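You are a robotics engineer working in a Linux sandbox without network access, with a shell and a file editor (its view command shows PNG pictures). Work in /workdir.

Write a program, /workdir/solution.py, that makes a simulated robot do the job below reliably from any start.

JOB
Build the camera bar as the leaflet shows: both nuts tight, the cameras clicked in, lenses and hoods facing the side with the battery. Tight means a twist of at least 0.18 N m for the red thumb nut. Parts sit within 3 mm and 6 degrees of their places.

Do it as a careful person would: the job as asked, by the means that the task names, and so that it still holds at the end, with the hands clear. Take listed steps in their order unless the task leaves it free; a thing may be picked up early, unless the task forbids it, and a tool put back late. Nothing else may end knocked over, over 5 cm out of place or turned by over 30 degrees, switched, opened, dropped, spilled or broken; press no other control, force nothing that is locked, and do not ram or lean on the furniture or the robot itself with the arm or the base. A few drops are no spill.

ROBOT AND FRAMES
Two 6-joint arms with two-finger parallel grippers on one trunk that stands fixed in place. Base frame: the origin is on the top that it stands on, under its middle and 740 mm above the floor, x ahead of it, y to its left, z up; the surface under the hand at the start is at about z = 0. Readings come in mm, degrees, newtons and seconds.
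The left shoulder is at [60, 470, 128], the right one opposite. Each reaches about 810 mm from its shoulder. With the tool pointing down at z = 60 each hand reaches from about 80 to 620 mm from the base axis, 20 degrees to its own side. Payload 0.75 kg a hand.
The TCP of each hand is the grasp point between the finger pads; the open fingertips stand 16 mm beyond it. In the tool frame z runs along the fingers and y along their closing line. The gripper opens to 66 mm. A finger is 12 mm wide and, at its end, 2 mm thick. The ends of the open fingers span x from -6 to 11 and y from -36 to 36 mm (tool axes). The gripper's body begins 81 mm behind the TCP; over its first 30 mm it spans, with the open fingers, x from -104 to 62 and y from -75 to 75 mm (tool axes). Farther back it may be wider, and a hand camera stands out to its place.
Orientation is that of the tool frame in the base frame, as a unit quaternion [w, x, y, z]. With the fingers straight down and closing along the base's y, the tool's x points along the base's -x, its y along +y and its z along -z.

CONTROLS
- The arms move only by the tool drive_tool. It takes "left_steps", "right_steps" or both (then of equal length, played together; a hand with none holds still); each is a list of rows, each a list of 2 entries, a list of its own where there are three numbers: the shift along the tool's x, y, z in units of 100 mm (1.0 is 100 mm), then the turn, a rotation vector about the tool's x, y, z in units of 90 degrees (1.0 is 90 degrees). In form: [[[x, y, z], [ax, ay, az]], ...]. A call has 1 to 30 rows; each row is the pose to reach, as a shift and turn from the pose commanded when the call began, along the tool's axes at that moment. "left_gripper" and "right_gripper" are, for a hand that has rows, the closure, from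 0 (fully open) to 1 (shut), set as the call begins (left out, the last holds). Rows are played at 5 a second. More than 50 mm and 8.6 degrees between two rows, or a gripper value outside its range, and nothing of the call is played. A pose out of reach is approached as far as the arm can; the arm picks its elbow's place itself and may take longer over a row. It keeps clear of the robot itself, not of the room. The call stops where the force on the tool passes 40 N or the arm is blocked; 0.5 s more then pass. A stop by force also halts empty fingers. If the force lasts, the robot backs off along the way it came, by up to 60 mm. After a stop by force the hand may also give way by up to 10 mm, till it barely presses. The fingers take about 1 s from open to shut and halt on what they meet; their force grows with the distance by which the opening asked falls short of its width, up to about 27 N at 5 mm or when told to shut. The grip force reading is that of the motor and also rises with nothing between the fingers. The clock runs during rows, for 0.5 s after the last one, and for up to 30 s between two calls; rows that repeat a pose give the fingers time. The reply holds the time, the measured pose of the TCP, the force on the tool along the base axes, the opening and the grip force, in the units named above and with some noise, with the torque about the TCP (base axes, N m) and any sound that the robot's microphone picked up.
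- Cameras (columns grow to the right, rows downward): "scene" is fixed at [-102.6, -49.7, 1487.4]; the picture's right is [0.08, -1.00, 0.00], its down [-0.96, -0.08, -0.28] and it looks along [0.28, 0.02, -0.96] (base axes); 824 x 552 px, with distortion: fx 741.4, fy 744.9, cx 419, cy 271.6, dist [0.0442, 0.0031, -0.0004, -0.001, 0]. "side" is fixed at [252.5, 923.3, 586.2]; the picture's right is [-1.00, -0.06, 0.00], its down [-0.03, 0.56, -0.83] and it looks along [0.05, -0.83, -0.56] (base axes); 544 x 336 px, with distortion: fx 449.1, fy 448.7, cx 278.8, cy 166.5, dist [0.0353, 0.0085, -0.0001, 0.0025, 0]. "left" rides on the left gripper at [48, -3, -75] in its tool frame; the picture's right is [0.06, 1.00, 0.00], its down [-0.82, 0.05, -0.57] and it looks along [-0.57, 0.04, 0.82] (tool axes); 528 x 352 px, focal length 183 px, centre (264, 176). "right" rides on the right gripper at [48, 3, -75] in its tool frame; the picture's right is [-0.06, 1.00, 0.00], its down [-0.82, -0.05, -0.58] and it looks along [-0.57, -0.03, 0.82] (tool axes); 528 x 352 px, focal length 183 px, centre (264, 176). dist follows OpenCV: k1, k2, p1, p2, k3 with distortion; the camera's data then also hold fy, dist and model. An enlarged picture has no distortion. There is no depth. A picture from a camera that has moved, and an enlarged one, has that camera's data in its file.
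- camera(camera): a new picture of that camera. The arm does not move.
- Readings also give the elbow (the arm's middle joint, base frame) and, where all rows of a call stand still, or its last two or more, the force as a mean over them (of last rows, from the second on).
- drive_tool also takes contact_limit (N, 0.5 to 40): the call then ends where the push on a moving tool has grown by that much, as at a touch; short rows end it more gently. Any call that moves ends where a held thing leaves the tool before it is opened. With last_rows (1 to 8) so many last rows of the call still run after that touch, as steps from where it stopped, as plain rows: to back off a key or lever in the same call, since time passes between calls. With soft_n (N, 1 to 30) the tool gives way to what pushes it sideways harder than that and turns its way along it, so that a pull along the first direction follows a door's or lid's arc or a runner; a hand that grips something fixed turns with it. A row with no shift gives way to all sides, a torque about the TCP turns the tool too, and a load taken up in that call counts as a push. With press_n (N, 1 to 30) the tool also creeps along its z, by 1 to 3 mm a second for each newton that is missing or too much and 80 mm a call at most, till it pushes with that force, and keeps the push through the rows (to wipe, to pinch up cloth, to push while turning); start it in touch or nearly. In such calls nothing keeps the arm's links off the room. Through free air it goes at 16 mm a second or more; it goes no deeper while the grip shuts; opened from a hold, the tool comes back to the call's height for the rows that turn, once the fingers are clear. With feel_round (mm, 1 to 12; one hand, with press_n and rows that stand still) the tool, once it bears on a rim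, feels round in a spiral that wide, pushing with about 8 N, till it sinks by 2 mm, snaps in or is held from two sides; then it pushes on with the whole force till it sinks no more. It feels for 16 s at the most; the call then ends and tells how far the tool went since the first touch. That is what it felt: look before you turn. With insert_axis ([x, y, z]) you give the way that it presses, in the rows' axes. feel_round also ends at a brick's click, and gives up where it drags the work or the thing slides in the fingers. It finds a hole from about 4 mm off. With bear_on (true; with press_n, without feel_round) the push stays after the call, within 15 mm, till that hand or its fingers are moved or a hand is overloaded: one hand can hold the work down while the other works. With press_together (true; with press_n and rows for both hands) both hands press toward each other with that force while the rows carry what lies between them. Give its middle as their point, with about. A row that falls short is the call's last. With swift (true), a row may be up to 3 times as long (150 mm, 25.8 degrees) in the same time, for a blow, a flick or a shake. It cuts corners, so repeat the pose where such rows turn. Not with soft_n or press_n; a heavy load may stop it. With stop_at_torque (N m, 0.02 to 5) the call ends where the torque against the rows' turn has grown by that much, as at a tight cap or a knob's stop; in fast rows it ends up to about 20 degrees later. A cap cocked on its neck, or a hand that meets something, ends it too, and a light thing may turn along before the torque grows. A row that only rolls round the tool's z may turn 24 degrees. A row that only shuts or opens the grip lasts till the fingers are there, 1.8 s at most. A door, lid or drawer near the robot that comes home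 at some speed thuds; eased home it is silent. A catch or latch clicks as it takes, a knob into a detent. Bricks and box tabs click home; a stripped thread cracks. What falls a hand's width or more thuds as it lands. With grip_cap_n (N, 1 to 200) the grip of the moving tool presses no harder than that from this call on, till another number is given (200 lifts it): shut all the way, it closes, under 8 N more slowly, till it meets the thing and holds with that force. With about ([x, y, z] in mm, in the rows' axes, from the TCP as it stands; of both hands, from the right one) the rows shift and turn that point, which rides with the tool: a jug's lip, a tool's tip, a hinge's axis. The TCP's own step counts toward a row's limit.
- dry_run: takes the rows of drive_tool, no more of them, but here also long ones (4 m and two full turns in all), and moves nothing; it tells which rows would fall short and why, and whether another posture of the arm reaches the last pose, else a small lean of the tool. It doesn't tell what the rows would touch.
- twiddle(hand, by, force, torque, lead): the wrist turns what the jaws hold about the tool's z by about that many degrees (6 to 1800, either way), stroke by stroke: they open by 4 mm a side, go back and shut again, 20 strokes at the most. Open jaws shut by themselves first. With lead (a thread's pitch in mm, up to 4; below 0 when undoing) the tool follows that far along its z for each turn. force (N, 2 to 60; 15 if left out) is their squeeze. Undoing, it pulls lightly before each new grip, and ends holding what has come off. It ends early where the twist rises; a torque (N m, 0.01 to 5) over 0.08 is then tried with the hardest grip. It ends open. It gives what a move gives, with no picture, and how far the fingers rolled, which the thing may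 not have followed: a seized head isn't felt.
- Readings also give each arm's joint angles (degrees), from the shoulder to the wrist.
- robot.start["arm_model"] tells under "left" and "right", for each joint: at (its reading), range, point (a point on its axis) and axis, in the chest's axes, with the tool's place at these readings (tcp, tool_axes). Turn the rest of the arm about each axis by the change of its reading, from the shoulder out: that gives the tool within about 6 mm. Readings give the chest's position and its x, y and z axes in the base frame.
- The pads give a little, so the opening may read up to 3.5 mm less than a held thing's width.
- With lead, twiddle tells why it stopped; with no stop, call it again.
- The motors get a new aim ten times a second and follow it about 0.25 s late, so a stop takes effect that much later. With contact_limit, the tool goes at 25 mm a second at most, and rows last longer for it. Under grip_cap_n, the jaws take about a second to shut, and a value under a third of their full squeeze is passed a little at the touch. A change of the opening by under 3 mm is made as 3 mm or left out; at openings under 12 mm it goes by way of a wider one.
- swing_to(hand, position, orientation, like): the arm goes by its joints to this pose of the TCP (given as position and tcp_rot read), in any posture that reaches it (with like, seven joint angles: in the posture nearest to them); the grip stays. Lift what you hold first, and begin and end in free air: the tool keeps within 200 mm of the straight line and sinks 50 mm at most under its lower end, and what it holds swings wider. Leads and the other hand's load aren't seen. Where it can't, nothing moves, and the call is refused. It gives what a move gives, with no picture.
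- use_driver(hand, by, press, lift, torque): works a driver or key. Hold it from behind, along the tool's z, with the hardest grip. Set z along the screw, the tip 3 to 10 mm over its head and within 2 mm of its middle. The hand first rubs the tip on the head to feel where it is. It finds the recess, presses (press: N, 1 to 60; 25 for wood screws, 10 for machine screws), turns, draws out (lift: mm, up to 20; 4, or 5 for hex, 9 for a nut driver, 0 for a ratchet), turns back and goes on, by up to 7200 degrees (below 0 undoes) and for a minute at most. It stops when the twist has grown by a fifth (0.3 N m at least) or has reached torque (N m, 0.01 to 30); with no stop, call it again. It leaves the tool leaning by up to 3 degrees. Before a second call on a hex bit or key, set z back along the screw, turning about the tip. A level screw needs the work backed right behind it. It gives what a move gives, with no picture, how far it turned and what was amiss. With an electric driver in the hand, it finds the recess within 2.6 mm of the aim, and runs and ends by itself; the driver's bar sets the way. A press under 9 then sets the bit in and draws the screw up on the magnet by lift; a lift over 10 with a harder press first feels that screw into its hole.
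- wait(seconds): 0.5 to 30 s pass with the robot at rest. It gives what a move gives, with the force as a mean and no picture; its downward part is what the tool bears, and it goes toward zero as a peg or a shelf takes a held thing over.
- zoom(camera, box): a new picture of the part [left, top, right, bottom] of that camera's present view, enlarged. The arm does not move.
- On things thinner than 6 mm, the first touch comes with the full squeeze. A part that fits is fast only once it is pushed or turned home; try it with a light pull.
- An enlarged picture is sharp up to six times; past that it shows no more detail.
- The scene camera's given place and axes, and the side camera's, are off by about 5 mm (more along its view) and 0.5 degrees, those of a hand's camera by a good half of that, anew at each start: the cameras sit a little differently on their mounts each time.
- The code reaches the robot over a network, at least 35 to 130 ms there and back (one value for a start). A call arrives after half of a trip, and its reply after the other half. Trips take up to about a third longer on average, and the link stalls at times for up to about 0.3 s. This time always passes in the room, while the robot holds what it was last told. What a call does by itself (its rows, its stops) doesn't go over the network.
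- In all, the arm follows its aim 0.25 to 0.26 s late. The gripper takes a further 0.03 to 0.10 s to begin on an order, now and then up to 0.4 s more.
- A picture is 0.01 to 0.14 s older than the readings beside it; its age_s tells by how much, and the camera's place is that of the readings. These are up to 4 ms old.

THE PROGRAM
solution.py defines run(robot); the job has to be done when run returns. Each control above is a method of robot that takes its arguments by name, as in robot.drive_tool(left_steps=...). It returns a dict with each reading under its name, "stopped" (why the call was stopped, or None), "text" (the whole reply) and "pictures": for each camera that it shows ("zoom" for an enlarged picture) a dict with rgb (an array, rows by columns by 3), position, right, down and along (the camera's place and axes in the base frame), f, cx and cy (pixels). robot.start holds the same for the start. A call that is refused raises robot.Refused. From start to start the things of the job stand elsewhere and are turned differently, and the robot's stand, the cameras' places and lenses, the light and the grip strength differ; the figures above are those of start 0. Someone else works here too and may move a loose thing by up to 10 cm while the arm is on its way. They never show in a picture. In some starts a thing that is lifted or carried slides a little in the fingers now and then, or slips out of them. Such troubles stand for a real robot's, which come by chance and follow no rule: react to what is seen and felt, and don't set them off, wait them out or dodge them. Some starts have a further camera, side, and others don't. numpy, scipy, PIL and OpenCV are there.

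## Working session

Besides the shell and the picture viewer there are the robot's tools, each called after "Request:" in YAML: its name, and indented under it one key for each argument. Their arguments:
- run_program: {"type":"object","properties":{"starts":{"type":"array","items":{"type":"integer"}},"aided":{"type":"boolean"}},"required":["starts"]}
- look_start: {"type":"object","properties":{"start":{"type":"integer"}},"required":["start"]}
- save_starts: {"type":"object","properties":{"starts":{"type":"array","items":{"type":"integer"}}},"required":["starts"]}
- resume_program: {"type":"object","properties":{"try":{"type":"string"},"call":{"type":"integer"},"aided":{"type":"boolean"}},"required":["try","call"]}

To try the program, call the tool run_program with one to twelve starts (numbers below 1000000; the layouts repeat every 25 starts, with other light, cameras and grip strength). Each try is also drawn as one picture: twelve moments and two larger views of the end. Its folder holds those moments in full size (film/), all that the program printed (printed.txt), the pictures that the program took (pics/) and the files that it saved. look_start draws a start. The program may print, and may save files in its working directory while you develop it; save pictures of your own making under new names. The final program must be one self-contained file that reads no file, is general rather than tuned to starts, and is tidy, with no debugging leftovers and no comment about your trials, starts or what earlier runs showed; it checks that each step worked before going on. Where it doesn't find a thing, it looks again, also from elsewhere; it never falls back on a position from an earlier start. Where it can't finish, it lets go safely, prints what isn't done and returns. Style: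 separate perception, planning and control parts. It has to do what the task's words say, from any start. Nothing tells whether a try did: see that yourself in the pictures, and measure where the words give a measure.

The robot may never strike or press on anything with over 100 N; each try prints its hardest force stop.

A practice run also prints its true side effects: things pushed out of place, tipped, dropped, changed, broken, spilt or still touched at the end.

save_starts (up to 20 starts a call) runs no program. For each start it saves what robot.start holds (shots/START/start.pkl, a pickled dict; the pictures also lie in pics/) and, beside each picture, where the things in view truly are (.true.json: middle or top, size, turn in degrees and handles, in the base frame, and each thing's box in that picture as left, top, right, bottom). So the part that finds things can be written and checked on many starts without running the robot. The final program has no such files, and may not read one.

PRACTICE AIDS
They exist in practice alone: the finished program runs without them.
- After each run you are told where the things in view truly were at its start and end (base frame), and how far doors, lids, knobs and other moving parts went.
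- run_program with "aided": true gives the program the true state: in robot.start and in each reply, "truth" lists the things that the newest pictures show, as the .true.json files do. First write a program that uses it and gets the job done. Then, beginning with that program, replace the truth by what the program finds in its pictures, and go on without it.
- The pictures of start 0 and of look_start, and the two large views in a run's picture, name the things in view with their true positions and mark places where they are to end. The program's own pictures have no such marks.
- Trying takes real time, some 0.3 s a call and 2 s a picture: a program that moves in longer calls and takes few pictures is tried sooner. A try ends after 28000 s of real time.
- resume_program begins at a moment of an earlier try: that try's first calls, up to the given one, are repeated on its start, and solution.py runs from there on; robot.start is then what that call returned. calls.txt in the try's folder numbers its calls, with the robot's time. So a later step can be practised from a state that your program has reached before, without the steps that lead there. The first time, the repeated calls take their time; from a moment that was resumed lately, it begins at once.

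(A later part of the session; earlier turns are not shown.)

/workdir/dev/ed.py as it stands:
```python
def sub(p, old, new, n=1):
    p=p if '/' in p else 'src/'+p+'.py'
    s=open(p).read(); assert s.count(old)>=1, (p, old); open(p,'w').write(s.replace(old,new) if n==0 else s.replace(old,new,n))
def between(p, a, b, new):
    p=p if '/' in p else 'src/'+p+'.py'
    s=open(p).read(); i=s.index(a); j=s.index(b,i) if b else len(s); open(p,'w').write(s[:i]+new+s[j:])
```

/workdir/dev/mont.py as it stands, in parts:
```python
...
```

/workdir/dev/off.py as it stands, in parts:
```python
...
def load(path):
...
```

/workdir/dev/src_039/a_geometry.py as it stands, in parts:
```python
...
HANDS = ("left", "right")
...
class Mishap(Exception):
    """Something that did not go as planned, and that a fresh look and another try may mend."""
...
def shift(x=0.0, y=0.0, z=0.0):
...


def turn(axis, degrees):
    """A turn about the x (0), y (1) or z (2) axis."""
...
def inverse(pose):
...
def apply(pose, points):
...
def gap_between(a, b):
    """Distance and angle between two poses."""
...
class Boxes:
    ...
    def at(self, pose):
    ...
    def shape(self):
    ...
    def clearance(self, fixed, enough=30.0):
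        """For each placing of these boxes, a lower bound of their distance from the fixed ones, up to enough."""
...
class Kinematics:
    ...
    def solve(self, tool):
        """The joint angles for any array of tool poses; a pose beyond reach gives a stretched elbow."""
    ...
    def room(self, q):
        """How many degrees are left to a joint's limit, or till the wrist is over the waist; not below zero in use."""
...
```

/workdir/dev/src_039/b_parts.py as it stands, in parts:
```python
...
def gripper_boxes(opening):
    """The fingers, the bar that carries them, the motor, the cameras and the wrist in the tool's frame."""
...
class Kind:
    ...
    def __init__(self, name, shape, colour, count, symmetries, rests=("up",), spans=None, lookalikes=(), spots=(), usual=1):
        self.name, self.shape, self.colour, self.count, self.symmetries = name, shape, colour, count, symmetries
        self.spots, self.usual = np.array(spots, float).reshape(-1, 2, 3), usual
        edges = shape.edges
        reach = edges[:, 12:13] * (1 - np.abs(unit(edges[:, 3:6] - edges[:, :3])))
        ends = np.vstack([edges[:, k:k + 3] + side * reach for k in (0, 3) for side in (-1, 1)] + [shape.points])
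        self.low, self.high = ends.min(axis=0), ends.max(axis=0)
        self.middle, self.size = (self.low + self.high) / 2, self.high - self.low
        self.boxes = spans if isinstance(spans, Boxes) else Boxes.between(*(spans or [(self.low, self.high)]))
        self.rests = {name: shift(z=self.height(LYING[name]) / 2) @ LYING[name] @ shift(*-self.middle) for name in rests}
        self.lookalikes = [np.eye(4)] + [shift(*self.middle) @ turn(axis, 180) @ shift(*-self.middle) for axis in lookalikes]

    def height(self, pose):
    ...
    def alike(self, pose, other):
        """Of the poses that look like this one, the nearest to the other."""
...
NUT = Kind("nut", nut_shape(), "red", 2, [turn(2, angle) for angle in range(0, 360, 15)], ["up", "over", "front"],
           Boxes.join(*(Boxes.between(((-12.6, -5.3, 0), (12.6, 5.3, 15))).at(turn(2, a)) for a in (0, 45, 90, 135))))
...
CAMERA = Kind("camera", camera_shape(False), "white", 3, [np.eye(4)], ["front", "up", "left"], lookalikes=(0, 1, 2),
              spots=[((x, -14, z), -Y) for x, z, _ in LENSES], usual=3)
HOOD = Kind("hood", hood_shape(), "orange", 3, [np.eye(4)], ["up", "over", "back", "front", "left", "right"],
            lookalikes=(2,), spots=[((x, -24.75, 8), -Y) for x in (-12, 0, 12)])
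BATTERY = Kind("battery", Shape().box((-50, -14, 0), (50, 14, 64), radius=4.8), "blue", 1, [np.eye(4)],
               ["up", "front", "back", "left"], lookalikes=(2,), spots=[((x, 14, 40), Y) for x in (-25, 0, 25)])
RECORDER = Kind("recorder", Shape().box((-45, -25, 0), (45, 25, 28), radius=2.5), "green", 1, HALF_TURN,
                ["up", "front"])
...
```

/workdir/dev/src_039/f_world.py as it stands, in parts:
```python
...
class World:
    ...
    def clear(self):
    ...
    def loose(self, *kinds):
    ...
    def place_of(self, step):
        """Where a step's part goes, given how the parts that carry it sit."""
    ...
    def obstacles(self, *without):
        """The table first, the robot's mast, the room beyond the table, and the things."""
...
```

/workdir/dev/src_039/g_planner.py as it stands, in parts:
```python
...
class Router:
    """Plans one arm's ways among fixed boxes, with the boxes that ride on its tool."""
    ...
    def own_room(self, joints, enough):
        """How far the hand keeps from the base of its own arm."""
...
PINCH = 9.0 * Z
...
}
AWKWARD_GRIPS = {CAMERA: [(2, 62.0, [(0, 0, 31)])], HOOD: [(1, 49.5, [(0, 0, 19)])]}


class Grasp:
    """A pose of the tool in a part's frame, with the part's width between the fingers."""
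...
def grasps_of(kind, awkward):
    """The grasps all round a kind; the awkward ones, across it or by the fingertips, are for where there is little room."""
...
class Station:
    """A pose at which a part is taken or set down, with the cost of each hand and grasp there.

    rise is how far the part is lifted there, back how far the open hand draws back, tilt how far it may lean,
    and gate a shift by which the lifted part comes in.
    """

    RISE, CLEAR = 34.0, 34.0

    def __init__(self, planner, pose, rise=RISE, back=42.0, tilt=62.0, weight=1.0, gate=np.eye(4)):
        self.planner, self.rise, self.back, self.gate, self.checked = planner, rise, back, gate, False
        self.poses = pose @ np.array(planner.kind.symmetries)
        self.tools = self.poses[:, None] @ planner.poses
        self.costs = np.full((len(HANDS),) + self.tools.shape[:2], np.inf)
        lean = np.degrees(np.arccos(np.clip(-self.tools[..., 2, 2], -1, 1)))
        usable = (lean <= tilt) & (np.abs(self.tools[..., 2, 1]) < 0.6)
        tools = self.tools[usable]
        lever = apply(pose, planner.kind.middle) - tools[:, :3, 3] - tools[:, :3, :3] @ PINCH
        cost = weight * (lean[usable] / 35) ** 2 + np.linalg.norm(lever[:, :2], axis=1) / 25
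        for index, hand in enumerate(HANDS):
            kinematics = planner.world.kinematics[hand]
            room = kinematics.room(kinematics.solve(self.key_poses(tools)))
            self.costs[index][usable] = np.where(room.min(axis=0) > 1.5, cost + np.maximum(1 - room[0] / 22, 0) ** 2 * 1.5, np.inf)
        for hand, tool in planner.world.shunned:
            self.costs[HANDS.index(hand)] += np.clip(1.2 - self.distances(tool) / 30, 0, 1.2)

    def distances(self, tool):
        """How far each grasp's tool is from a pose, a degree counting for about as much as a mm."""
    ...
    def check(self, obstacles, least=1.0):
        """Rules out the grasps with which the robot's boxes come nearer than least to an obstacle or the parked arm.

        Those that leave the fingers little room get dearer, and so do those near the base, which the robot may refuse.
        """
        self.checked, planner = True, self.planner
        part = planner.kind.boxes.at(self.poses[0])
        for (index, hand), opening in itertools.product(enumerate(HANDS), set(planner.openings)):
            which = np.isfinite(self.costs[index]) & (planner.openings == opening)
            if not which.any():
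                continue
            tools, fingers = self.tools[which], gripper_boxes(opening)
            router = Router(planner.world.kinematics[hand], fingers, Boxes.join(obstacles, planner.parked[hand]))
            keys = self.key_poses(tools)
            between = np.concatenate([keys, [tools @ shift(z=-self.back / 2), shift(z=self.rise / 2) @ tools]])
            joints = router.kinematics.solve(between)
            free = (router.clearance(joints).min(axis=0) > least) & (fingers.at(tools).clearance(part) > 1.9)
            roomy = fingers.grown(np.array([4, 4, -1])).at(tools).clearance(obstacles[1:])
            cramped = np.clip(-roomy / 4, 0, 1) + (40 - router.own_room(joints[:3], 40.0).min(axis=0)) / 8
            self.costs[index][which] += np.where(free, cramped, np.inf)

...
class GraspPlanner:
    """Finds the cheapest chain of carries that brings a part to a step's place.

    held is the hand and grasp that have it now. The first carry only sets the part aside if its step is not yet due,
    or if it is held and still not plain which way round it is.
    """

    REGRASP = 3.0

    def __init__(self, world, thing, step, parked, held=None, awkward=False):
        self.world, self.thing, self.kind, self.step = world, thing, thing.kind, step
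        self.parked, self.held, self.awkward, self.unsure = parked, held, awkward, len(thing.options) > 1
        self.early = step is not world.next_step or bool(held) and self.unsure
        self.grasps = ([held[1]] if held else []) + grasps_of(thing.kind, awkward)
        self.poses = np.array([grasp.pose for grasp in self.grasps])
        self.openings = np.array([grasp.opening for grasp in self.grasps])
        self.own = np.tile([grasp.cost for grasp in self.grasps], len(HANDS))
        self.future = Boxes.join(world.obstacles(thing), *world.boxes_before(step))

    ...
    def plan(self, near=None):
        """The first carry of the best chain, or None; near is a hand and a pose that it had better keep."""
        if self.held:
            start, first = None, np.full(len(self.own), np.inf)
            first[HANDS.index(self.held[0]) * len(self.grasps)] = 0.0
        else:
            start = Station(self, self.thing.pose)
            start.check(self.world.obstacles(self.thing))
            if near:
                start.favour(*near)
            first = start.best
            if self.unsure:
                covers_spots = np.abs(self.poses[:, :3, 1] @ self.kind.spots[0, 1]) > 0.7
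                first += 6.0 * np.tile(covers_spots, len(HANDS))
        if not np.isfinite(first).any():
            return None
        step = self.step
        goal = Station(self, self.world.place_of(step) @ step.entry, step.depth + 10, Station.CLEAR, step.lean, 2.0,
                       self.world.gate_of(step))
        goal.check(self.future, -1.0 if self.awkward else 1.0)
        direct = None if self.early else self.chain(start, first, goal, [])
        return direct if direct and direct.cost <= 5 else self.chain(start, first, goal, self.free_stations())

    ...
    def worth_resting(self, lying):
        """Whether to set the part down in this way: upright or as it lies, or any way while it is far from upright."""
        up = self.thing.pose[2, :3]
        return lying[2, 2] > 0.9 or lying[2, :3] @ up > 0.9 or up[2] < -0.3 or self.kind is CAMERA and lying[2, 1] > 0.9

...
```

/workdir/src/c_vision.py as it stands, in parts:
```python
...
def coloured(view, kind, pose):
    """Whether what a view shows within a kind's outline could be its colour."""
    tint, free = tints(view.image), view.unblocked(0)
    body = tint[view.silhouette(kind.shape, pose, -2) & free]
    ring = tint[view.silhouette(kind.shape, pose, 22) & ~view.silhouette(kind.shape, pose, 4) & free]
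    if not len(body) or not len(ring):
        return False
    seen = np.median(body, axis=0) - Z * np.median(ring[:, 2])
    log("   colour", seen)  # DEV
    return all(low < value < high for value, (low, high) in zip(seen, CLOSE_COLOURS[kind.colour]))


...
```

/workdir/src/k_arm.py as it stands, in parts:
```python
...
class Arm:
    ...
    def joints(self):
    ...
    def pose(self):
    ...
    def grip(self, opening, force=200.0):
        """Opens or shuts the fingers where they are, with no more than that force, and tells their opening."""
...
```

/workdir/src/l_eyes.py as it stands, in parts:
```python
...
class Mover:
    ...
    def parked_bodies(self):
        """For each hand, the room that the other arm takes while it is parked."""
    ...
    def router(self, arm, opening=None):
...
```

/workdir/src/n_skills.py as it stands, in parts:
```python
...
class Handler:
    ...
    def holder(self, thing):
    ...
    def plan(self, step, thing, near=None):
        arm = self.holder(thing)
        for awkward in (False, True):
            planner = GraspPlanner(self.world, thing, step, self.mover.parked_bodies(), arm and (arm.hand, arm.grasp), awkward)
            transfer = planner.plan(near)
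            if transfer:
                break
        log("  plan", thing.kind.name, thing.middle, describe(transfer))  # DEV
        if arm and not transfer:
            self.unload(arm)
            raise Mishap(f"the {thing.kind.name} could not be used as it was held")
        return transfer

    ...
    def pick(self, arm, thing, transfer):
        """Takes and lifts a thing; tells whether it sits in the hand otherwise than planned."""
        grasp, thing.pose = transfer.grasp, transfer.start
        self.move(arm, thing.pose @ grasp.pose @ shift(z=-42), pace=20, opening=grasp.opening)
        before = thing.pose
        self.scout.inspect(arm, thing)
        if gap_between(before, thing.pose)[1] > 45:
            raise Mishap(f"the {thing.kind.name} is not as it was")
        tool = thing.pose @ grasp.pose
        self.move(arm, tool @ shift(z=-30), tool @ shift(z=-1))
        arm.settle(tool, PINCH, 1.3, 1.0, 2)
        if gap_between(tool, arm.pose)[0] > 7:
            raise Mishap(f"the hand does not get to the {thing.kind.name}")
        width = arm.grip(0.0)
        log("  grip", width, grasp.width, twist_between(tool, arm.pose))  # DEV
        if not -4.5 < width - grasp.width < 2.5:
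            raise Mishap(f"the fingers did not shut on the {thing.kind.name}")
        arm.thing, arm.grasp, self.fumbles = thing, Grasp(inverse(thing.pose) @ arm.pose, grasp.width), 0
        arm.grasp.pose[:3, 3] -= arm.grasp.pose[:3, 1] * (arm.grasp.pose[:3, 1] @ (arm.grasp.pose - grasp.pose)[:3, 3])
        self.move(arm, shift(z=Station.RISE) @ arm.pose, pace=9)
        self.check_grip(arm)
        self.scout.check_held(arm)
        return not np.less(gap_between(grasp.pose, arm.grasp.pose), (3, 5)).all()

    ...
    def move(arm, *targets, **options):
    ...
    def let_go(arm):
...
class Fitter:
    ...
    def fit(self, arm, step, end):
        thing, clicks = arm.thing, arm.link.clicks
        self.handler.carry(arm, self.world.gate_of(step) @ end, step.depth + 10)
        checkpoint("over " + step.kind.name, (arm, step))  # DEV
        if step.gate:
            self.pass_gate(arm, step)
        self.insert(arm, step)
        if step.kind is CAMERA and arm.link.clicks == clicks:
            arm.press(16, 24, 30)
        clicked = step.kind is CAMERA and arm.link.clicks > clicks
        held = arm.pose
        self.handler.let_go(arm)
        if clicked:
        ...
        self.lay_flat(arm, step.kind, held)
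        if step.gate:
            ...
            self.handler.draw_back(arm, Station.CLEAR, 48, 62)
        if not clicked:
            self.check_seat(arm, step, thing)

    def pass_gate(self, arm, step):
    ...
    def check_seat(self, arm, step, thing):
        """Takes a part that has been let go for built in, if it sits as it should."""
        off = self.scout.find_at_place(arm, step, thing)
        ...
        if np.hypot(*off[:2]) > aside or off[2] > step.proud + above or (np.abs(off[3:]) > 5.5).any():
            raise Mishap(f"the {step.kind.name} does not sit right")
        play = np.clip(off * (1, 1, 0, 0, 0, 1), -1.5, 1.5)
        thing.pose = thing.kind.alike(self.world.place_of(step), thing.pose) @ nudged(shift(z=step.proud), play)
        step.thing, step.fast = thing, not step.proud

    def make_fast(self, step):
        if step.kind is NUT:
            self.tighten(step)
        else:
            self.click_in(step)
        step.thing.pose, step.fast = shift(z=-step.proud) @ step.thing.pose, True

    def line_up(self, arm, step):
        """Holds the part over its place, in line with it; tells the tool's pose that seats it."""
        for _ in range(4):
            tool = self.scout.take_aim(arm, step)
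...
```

View /workdir/pics/v.png

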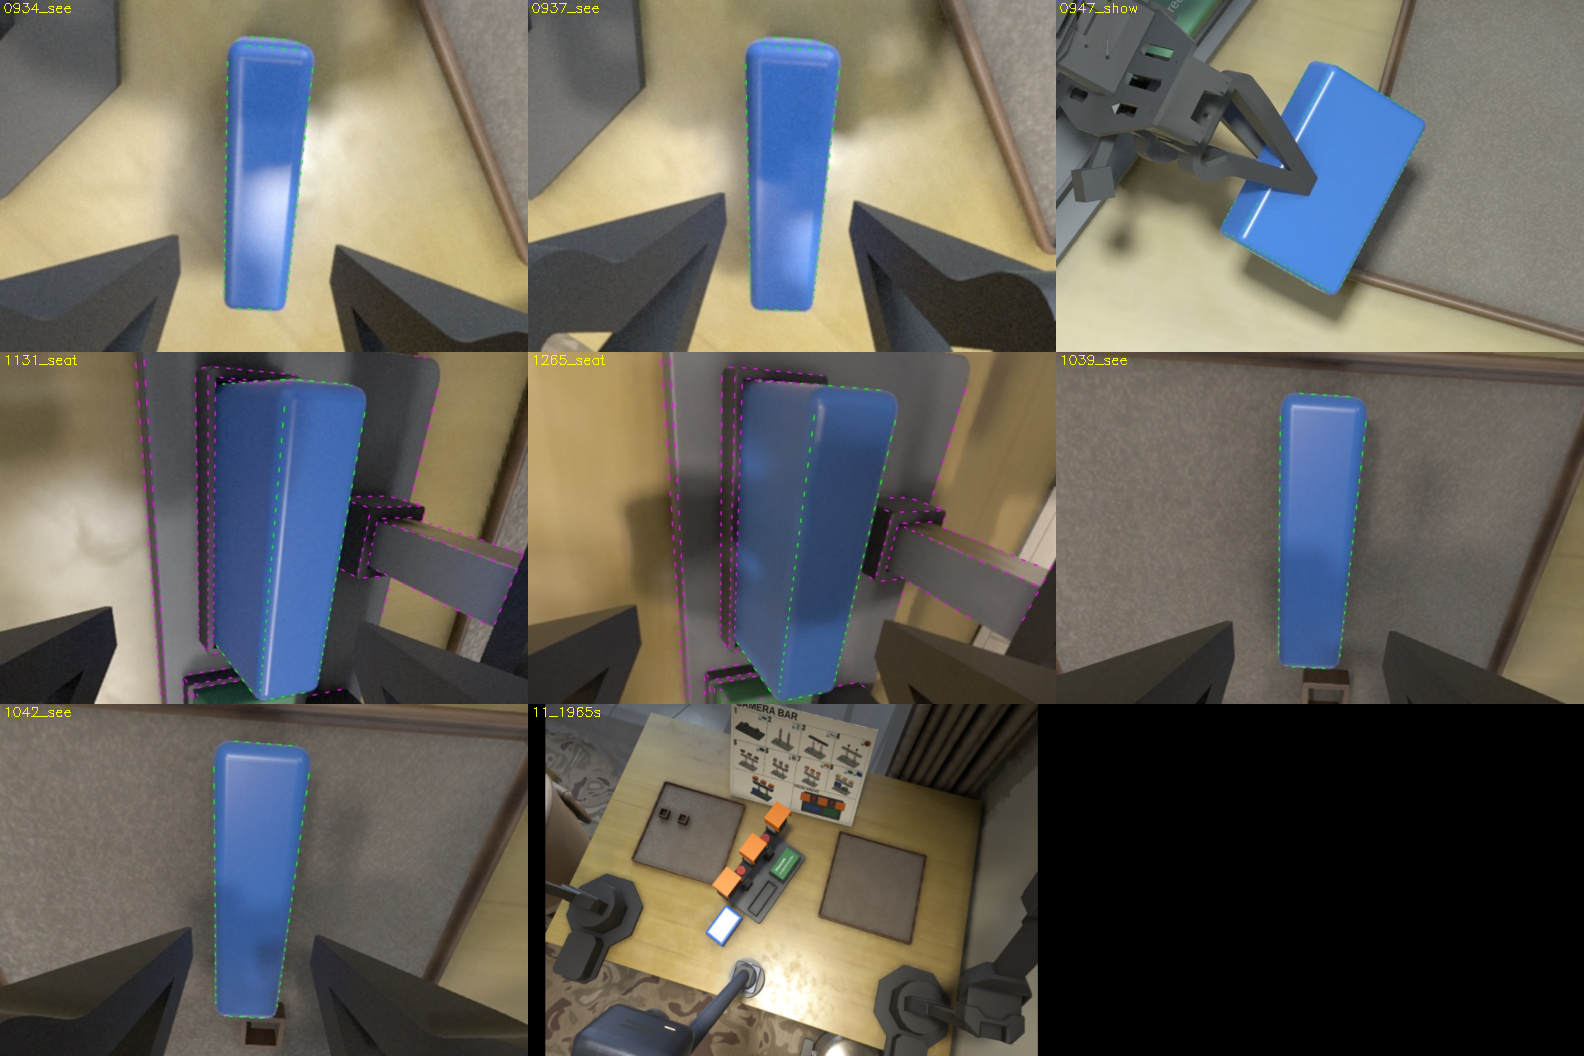

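```bash
cd /workdir; export OMP_NUM_THREADS=1; python3 - <<'E'
exec(open('dev/ed.py').read())
sub('g_planner','''AWKWARD_GRIPS = {CAMERA: [(2, 62.0, [(0, 0, 31)])], HOOD: [(1, 49.5, [(0, 0, 19)])]}
''','''AWKWARD_GRIPS = {CAMERA: [(2, 62.0, [(0, 0, 31)])], HOOD: [(1, 49.5, [(0, 0, 19)])], BATTERY: [(2, 64.0, [(0, 0, 32)])]}
''')
sub('g_planner','''    rise is how far the part is lifted there, back how far the open hand draws back, tilt how far it may lean,
    and gate a shift by which the lifted part comes in.
    """
''','''    rise is how far the part is lifted there, back how far the open hand draws back, tilt how far it may lean,
    and gate a shift by which the lifted part comes in. With skew, the fingers may come askew by so many degrees,
    and turn the part as they shut.
    """
''')
sub('g_planner','''weight=1.0, gate=np.eye(4)):
        self.planner, self.rise, self.back, self.gate, self.checked = planner, rise, back, gate, False
        self.poses = pose @ np.array(planner.kind.symmetries)
        self.tools = self.poses[:, None] @ planner.poses
        self.costs = np.full((len(HANDS),) + self.tools.shape[:2], np.inf)
        lean = np.degrees(np.arccos(np.clip(-self.tools[..., 2, 2], -1, 1)))
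        usable = (lean <= tilt) & (np.abs(self.tools[..., 2, 1]) < 0.6)
        tools = self.tools[usable]
        lever = apply(pose, planner.kind.middle) - tools[:, :3, 3] - tools[:, :3, :3] @ PINCH
        cost = weight * (lean[usable] / 35) ** 2 + np.linalg.norm(lever[:, :2], axis=1) / 25
''','''weight=1.0, gate=np.eye(4), skew=0.0):
        self.planner, self.rise, self.back, self.gate, self.checked = planner, rise, back, gate, False
        kind = planner.kind
        skews = [np.eye(4)] + [kind.about_middle(turn(axis, side * skew)) for axis in range(3) for side in (-1, 1) if skew]
        self.poses = np.array([pose @ change @ symmetry for change in skews for symmetry in kind.symmetries])
        self.tools = self.poses[:, None] @ planner.poses
        self.costs = np.full((len(HANDS),) + self.tools.shape[:2], np.inf)
        lean = np.degrees(np.arccos(np.clip(-self.tools[..., 2, 2], -1, 1)))
        askew = np.abs(self.tools[..., :3, 1] @ pose[:3, :3]).max(axis=-1) < 0.999
        usable = (lean <= tilt) & (np.abs(self.tools[..., 2, 1]) < 0.6)
        usable[len(kind.symmetries):] &= askew[len(kind.symmetries):]
        tools = self.tools[usable]
        lever = apply(pose, kind.middle) - tools[:, :3, 3] - tools[:, :3, :3] @ PINCH
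        cost = weight * (lean[usable] / 35) ** 2 + np.linalg.norm(lever[:, :2], axis=1) / 25 + 4.0 * askew[usable] * bool(skew)
''')
sub('g_planner','''            self.costs[index][usable] = np.where(room.min(axis=0) > 1.5, cost + np.maximum(1 - room[0] / 22, 0) ** 2 * 1.5, np.inf)
        for hand, tool in planner.world.shunned:
            self.costs[HANDS.index(hand)] += np.clip(1.2 - self.distances(tool) / 30, 0, 1.2)
''','''            strain = np.maximum(1 - room[0] / 22, 0) ** 2 * 1.5
            self.costs[index][usable] = np.where(room.min(axis=0) > 1.5, cost + strain, np.inf)
            self.costs[index] += 1.2 * sum(np.maximum(1 - self.distances(tool) / 36, 0)
                                           for used, tool in planner.world.shunned if used == hand) ** 2
''')
sub('g_planner','''(fingers.at(tools).clearance(part) > 1.9)''','''(fingers.at(tools).clearance(part) > play)''')
sub('g_planner','''        part = planner.kind.boxes.at(self.poses[0])
''','''        part, play = planner.kind.boxes.at(self.poses[0]), 0.9 if planner.daring else 1.9
''')
sub('g_planner','''cramped = np.clip(-roomy / 4, 0, 1) + (40 - router.own_room(joints[:3], 40.0).min(axis=0)) / 8''','''cramped = np.clip(-roomy / 4, 0, 1) + (4 - router.own_room(joints[:3], 40.0).min(axis=0) / 10) ** 2''')
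sub('g_planner','''    or if it is held and still not plain which way round it is.
    """
''','''    or if it is held and still not plain which way round it is. daring is 1 to allow awkward grasps and little
    room, and 2 to allow skew fingers too.
    """
''')
sub('g_planner','held=None, awkward=False):','held=None, daring=0):')
sub('g_planner','self.parked, self.held, self.awkward, self.unsure = parked, held, awkward,','self.parked, self.held, self.daring, self.unsure = parked, held, daring,')
sub('g_planner','grasps_of(thing.kind, awkward)\n','grasps_of(thing.kind, daring > 0)\n')
sub('g_planner','''            start = Station(self, self.thing.pose)
            start.check''','''            start = Station(self, self.thing.pose, skew=13.0 * (self.daring > 1 and self.kind is not NUT))
            start.check''')
sub('g_planner','-1.0 if self.awkward else 1.0','-1.0 if self.daring else 1.0')
sub('g_planner','''        return lying[2, 2] > 0.9 or lying[2, :3] @ up > 0.9 or up[2] < -0.3 or self.kind is CAMERA and lying[2, 1] > 0.9''',
'''        return (lying[2, 2] > 0.9 or lying[2, :3] @ up > 0.9 or up[2] < (0.3 if self.daring else -0.3)
                or self.kind is CAMERA and lying[2, 1] > 0.9)''')
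sub('b_parts','''[shift(*self.middle) @ turn(axis, 180) @ shift(*-self.middle) for axis in lookalikes]
''','''[self.about_middle(turn(axis, 180)) for axis in lookalikes]

    def about_middle(self, spin):
        return shift(*self.middle) @ spin @ shift(*-self.middle)
''')
sub('n_skills','''        arm = self.holder(thing)
        for awkward in (False, True):
            planner = GraspPlanner(self.world, thing, step, self.mover.parked_bodies(), arm and (arm.hand, arm.grasp), awkward)
            transfer = planner.plan(near)
            if transfer:
                break
''','''        """The next carry of a thing, with no more daring than it takes, or None."""
        arm, transfer = self.holder(thing), None
        for daring in range(2 if arm else 3):
            planner = GraspPlanner(self.world, thing, step, self.mover.parked_bodies(), arm and (arm.hand, arm.grasp), daring)
            transfer = min(filter(None, (transfer, planner.plan(near))), key=lambda plan: plan.cost, default=None)
            if transfer and transfer.cost < 13:
                break
''')
sub('n_skills','''        grasp, thing.pose = transfer.grasp, transfer.start
        self.move(arm, thing.pose @ grasp.pose @ shift(z=-42), pace=20, opening=grasp.opening)
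''','''        grasp, thing.pose = transfer.grasp, thing.kind.alike(thing.pose, transfer.start)
        skew = inverse(thing.pose) @ transfer.start
        self.move(arm, transfer.start @ grasp.pose @ shift(z=-42), pace=20, opening=grasp.opening)
''')
sub('n_skills','''        tool = thing.pose @ grasp.pose
        self.move(arm, tool @ shift(z=-30)''','''        tool = thing.pose @ skew @ grasp.pose
        self.move(arm, tool @ shift(z=-30)''')
sub('n_skills','''Grasp(inverse(thing.pose) @ arm.pose, grasp.width), 0''','''Grasp(inverse(thing.pose @ skew) @ arm.pose, grasp.width), 0''')
sub('n_skills','''        held = arm.pose
        self.handler.let_go(arm)''','''        held, grasp = arm.pose, arm.grasp
        self.handler.let_go(arm)''')
sub('n_skills','''        if not clicked:
            self.check_seat(arm, step, thing)
''','''        if not clicked and not self.check_seat(arm, step, thing):
            self.take_back(arm, step, thing, grasp)
            raise Mishap(f"the {step.kind.name} does not sit right")
''')
sub('n_skills','''        """Takes a part that has been let go for built in, if it sits as it should."""''','''        """Takes a part that has been let go for built in, if it sits as it should; tells whether it does."""''')
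sub('n_skills','''            raise Mishap(f"the {step.kind.name} does not sit right")
        play =''','''            return False
        play =''')
sub('n_skills','''        step.thing, step.fast = thing, not step.proud
''','''        step.thing, step.fast = thing, not step.proud
        return True

    def take_back(self, arm, step, thing, grasp):
        """Grips a part as before if it hangs on its pocket's wall, where the bar leaves room for no other grasp."""
        entry = thing.kind.alike(self.world.place_of(step) @ step.entry, thing.pose)
        if step.kind in (RECORDER, BATTERY) and np.less(gap_between(entry, thing.pose), (12, 14)).all():
            tool = shift(*thing.middle - apply(entry, thing.kind.middle)) @ entry @ grasp.pose
            self.handler.move(arm, tool @ shift(z=-Station.CLEAR), tool, pace=6)
            arm.thing, arm.grasp = thing, grasp
            arm.grip(0.0)
''')
E
grep -n "awkward" src/*.py dev/plansim.py dev/harness.py | cut -c1-150; cat > dev/t37.py <<'E'
exec(open('/workdir/dev/off.py').read())
import time
for f,kind in (('039_start9/state/1101.pkl',HOOD),('039_start31/state/985.pkl',BATTERY)):
    job,_=load('/workdir/runs/'+f); w=job.world; w.shunned.clear()
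    th=w.loose(kind)[0]; t=time.time(); tr=job.handler.plan(w.next_step,th); print(time.time()-t)
    if tr:
        k=w.kinematics[tr.hand]; tool=tr.start@tr.grasp.pose; print(np.round(tool,2), k.solve(tool).round(), Router(k,gripper_boxes(66),w.obstacles()).own_room(k.solve(tool),80.), np.round(tr.end,2))
E
python3 dev/t37.py
```

```text
src/g_planner.py:124:def grasps_of(kind, awkward):
src/g_planner.py:125:    """The grasps all round a kind; the awkward ones, across it or by the fingertips, are for where there is little room."""
src/g_planner.py:128:    for order, (axis, width, points) in enumerate(GRIPS[kind] + awkward * AWKWARD_GRIPS.get(kind, [])):
src/g_planner.py:132:            for back in (0, 5, 10) if awkward else (0,):
src/g_planner.py:221:    or if it is held and still not plain which way round it is. daring is 1 to allow awkward grasps and little
  plan hood [223.64 -523.34 14.55] right cost 8.2 last tilt 19/14 end [138 7 174] w 58.8
1.4354088306427002
[[  -0.96   -0.17   -0.22  230.59]
 [  -0.11    0.96   -0.26 -518.67]
 [   0.25   -0.23   -0.94   29.17]
 [   0.      0.      0.      1.  ]] [  1. -10. 146. -18.  58.   4.] 37.78135791707053 [[ -0.99   0.13   0.   138.44]
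 [ -0.13  -0.99   0.01   7.15]
 [  0.     0.01   1.   174.39]
 [  0.     0.     0.     1.  ]]
  plan battery [117.34 115.78 14.29] left cost 17.4 relay tilt 44/45 end [298 260 54] w 64
18.73423671722412
[[  0.67  -0.34   0.67 111.35]
 [ -0.27  -0.94  -0.2  117.58]
 [  0.69  -0.05  -0.72  20.76]
 [  0.     0.     0.     1.  ]] [-105.   16.  126.   59.   54.   53.] 80.0 [[ -0.  -0.   1. 298.]
 [  0.  -1.  -0. 260.]
 [  1.   0.   0.  54.]
 [  0.   0.   0.   1.]]
```

```bash
cd /workdir; for s in 2 37 11; do echo "== $s"; grep -B7 "MISHAP.*not as it was" runs/039_start$s/log.txt | cut -c1-140; done; echo == 8; grep -B12 "MISHAP.*did not shut" runs/039_start8/log.txt | cut -c1-140; echo == 35;  grep -B12 -A3 "^ 708 MISHAP" runs/039_start35/log.txt | cut -c1-200; echo == 37; grep -B18 "MISHAP.*cannot be taken" runs/039_start37/log.txt | cut -c1-140
```

```text
== 2
 600    colour [1.08 -0.26 -0.14]
 600   plan nut [90.19 -237.64 7.81] right cost 0.6 last tilt 0/0 end [397 -82 126] w 25.5
 603   inspect nut 0.58 52.30 [0.13 0.09 0.9 -0.03 -0.09 2.24]
 603   reconsidered True 0.58 6.66 0.60 7.79 [-0 -0 1]
 603   reconsidered False 0.58 6.66 0.60 9.66 [0.16 -0.14 -0.98]
 603   ends 0.58 0.54 -1.79 -1.85
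 603    colour [1.14 -0.28 0.1]
 603 MISHAP the nut is not as it was 
== 37
1256    neighbour tray 0.78 151.69 [-0.94 1.32 -1.11 0.4 -0.02 -0.89]
1256    neighbour hood 0.81 23.26 [0.18 -0.66 -0 -0.01 0.02 0.31]
1256   plan hood [329.65 -216.14 17.57] right cost 4.8 relay tilt 0/0 end [150 20 0] w 58.8
1259   inspect hood 0.76 157.57 [-0.23 -0.08 -0.13 0.48 -0 0.07]
1259    wall 1 2868 0.38 0.45
1259    neighbour tray 0.71 154.23 [0.19 -0.24 -0.01 0.2 -0.02 -0.04]
1259    neighbour hood 0.82 27.90 [-0.42 0.02 -0.1 -0 -0.01 -0.42]
1259 MISHAP the hood is not as it was 
== 11
  95   inspect recorder 0.81 94.41 [-1.51 0.18 -0.69 -0.03 0.03 0.18]
  95    neighbour tray 0.26 0.88 [0 -0.19 -0.09 0 0 -0.03]
  95   plan recorder [450.1 -115.97 13.31] right cost 4.1 relay tilt 0/0 end [170 0 0] w 50
  98   inspect recorder 0.26 73.43 [19.52 11.31 0.43 0.04 -0.01 1.54]
  98   reconsidered True 0.26 -13.91 0.43 -1.22 [-0 1 0]
  98   reconsidered False 0.43 -1.22 0.72 9.88 [-0.03 0.96 -0.28]
  98    colour [-0.39 -0.45 -0.07]
  98 MISHAP the recorder is not as it was 
== 8
 861   seat 0.79 127.30 [-0.2 -0.34 -0.53 1.22 0.2 -0.43]
 861 == checkpoint hood sim 1612 s, real 2008 s, cpu 182 s
 861   plan hood [382.55 -317.57 17.02] right cost 1.8 last tilt 10/10 end [194 -34 175] w 58.8
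 861   travel right [24 14 95 2 81 9] 3
 864   inspect hood 0.87 112.67 [-0.34 -0.08 0.29 -0.11 0.21 -0.01]
 864    neighbour tray 0.80 87.09 [0.36 0.38 0.03 0 0.33 0.11]
 864   plan hood [382.27 -317.62 17.79] right cost 1.9 last tilt 10/10 end [194 -34 175] w 58.8
 867   inspect hood 0.87 115.41 [-0.08 -0.06 0.43 -0.14 0.19 -0.03]
 867    neighbour tray 0.82 77.10 [0.12 0.31 0.21 -0.04 -0.02 -0.11]
 868    settle [0.63 0.65 -1.65 -0.05 -0.06 0.12]
 869    settle [0.1 0.73 0.3 -0.1 -0.07 -0.07]
 870   grip 0.00 58.80 [0.64 -0.34 0.06 0.17 -0.07 0.07]
 870 MISHAP the fingers did not shut on the hood 
== 35
 701    spots camera 0 [0.02 0 0.99]
 701    spots camera 2 [0.96 0.92 0.94]
 701   travel right [37 12 72 98 21 -83] 2
 703   shown 0.79 [0.27 0.29 1.62 0.46 -0.26 0.13]
 703    spots camera 0 [0.01 0 0.94]
 703    spots camera 2 [0.93 0.89 0.9]
 703   plan camera [507.12 -47.32 468.63] right cost 9.8 relay tilt -/44 end [426 -447 18] w 52
 703   travel right [-10 25 100 32 87 39] 3
 706   held 0.86 87.51 [0.17 -0.06 0.06 0.04 -0.23 0.04]
 706    spots camera 0 [0 0.02 0.08]
 706    spots camera 2 [0.05 0.1 0.03]
 708     ! drive_tool stopped in row 6 (right hand): the force on the tool passed its limit at 44 N (the readings are from after the stop); the commanded pose is now the measured one []
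 708 MISHAP the right hand was stopped (stopped in row 6 (right hand): the force on the tool passed its limit at 44 N (the readings are from after the stop); the commanded pose is now the measured one
 711   travel right [8 -5 35 0 30 0] 2
 724   review build 0.77 [0.73 -0.22 -0.01 0.03 -0.27 -0.04]
 724   review built cradle 0.83
== 37
 123    spots camera 3 [0.07 0.09 0.14]
 123    neighbour cradle 0.47 2.24 [0.33 0.08 -0.01 0 -0 -0.24]
 123    neighbour hood 0.00 0.00 [-0 0 0.03 0 0 0]
 123   plan cradle [306.65 -107.18 31.4] right cost 6.8 relay tilt 44/45 end [290 -360 4] w 58.8
 123   travel right [32 1 129 63 43 -104] 3
 126   inspect cradle 0.29 192.29 [-5.98 14.87 2.06 0.1 -0.25 -0.47]
 126   reconsidered True 0.29 -29.90 0.32 -6.22 [-0 0 -1]
 126   reconsidered False 0.32 -6.22 0.72 39.03 [0.93 -0.02 0.36]
 126    colour [0.01 -0.03 -0.2]
 126    neighbour tray 0.83 81.59 [-3.23 -2.39 0.06 0 -0.07 -0.35]
 126   plan cradle [287.39 -109.28 46.4] right cost 6.5 relay tilt 31/37 end [270 -220 4] w 34.8
 126   travel right [78 8 106 -34 65 92] 2
 129   inspect cradle 0.26 240.90 [-1.71 8.76 0.63 -5.25 10.24 -4.73]
 129   reconsidered True 0.26 -44.72 0.47 1.04 [0 1 0]
 129   reconsidered False 0.47 1.04 0.72 41.82 [0.73 0.67 0.08]
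 129    colour [-0.01 -0 -0.5]
 129    neighbour tray 0.76 70.71 [-1.27 2.68 -0.38 0.38 0.13 0.23]
 129   plan cradle [276.71 -103.12 51.58] None
 129 MISHAP the cradle cannot be taken as it lies 
```

```bash
cd /workdir; export OMP_NUM_THREADS=1; sed -n '/^ *9[0-9] /,/^ 123   travel/p' runs/039_start37/log.txt | grep -v "spots\|settle\|neighbour\|colour" | cut -c1-150 | tail -28; ls runs/039_start37/dbg | sed -n '19,32p' | tr '\n' ' '; python3 dev/mont.py 3 1 $(ls runs/039_start37/dbg/* | awk -F/ '{split($NF,a,"_"); if (a[1]+0>=100 && a[1]+0<=129) print}' | tail -6) runs/039_start11/dbg/0095_see.jpg runs/039_start11/dbg/0098_see.jpg runs/039_start8/dbg/0867_see.jpg $(ls runs/039_start8/dbg/* | awk -F/ '{split($NF,a,"_"); if (a[1]+0>870) print}' | head -1) runs/039_start35/dbg/0706_held.jpg $(ls runs/039_start35/dbg/* | awk -F/ '{split($NF,a,"_"); if (a[1]+0>708) print}' | head -1)
```

```text
  90   found camera 1.01 [421.79 -370.72 18] [0 1 0]
  90   found upright 0.94 [357.62 363.35 67] [-0 0 1]
  90   found rail 0.89 [429.76 328.87 14.51] [0 0 1]
  90   found camera 0.91 [456.98 -25.43 13.99] [0 1 -0]
  90   found upright 0.86 [357.08 428.66 67] [-0 0 1]
  90   found cradle 0.77 [306.65 -107.18 31.4] [0 1 0]
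  90   travel right [1 3 74 5 107 138] 3
  93   travel right [25 5 77 11 100 134] 2
  95   travel right [45 10 72 16 88 120] 2
  97   travel right [8 -5 35 0 30 0] 2
  98   travel left [-47 2 73 -5 103 14] 2
 100   travel left [-46 -4 84 5 110 -21] 2
 102   found hood 0.85 [185.96 8.6 13.47] [0 -0 1]
 102 == checkpoint upright sim 227 s, real 300 s, cpu 45 s
 102   plan camera [456.98 -25.43 13.99] right cost 10.5 relay tilt 9/9 end [114 -53 14] w 52
 102   travel left [-8 -5 35 0 30 0] 2
 103   travel right [53 56 24 -9 96 -117] 2
 106   inspect camera 0.86 92.47 [-0.56 0.73 0.44 0.01 -0.01 0.02]
 106   plan camera [456.42 -24.69 14.44] right cost 10.6 relay tilt 10/9 end [114 -53 14] w 52
 109   inspect camera 0.86 93.72 [-0.04 -0.03 0.39 0.05 0.02 0.01]
 111   grip 51.10 52.00 [0.28 0.84 -0.1 0.1 0.12 -0.09]
 114   held 0.84 84.60 [0.72 1.56 -0.16 -0.12 0.09 -0.04]
 114   travel right [83 20 96 -6 71 -35] 3
 117   held 0.84 83.52 [-0.08 0.02 0.11 -0.32 -0.22 -0.21]
 121   drawn back 0 [0.44 -0.71 -1.61 -0.22 0.16 -0.28]
 123   inspect camera 0.84 93.03 [0.97 2.09 0.82 -0 0.04 -0.32]
 123   plan cradle [306.65 -107.18 31.4] right cost 6.8 relay tilt 44/45 end [290 -360 4] w 58.8
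 123   travel right [32 1 129 63 43 -104] 3
0106_see.jpg 0109_see.jpg 0114_held.jpg 0117_held.jpg 0123_see.jpg 0126_see.jpg 0129_see.jpg 0145_see.jpg 0148_see.jpg 0165_see.jpg 0168_see.jpg 0173_held.jpg 0176_aim.jpg 0187_aim.jpg 
```

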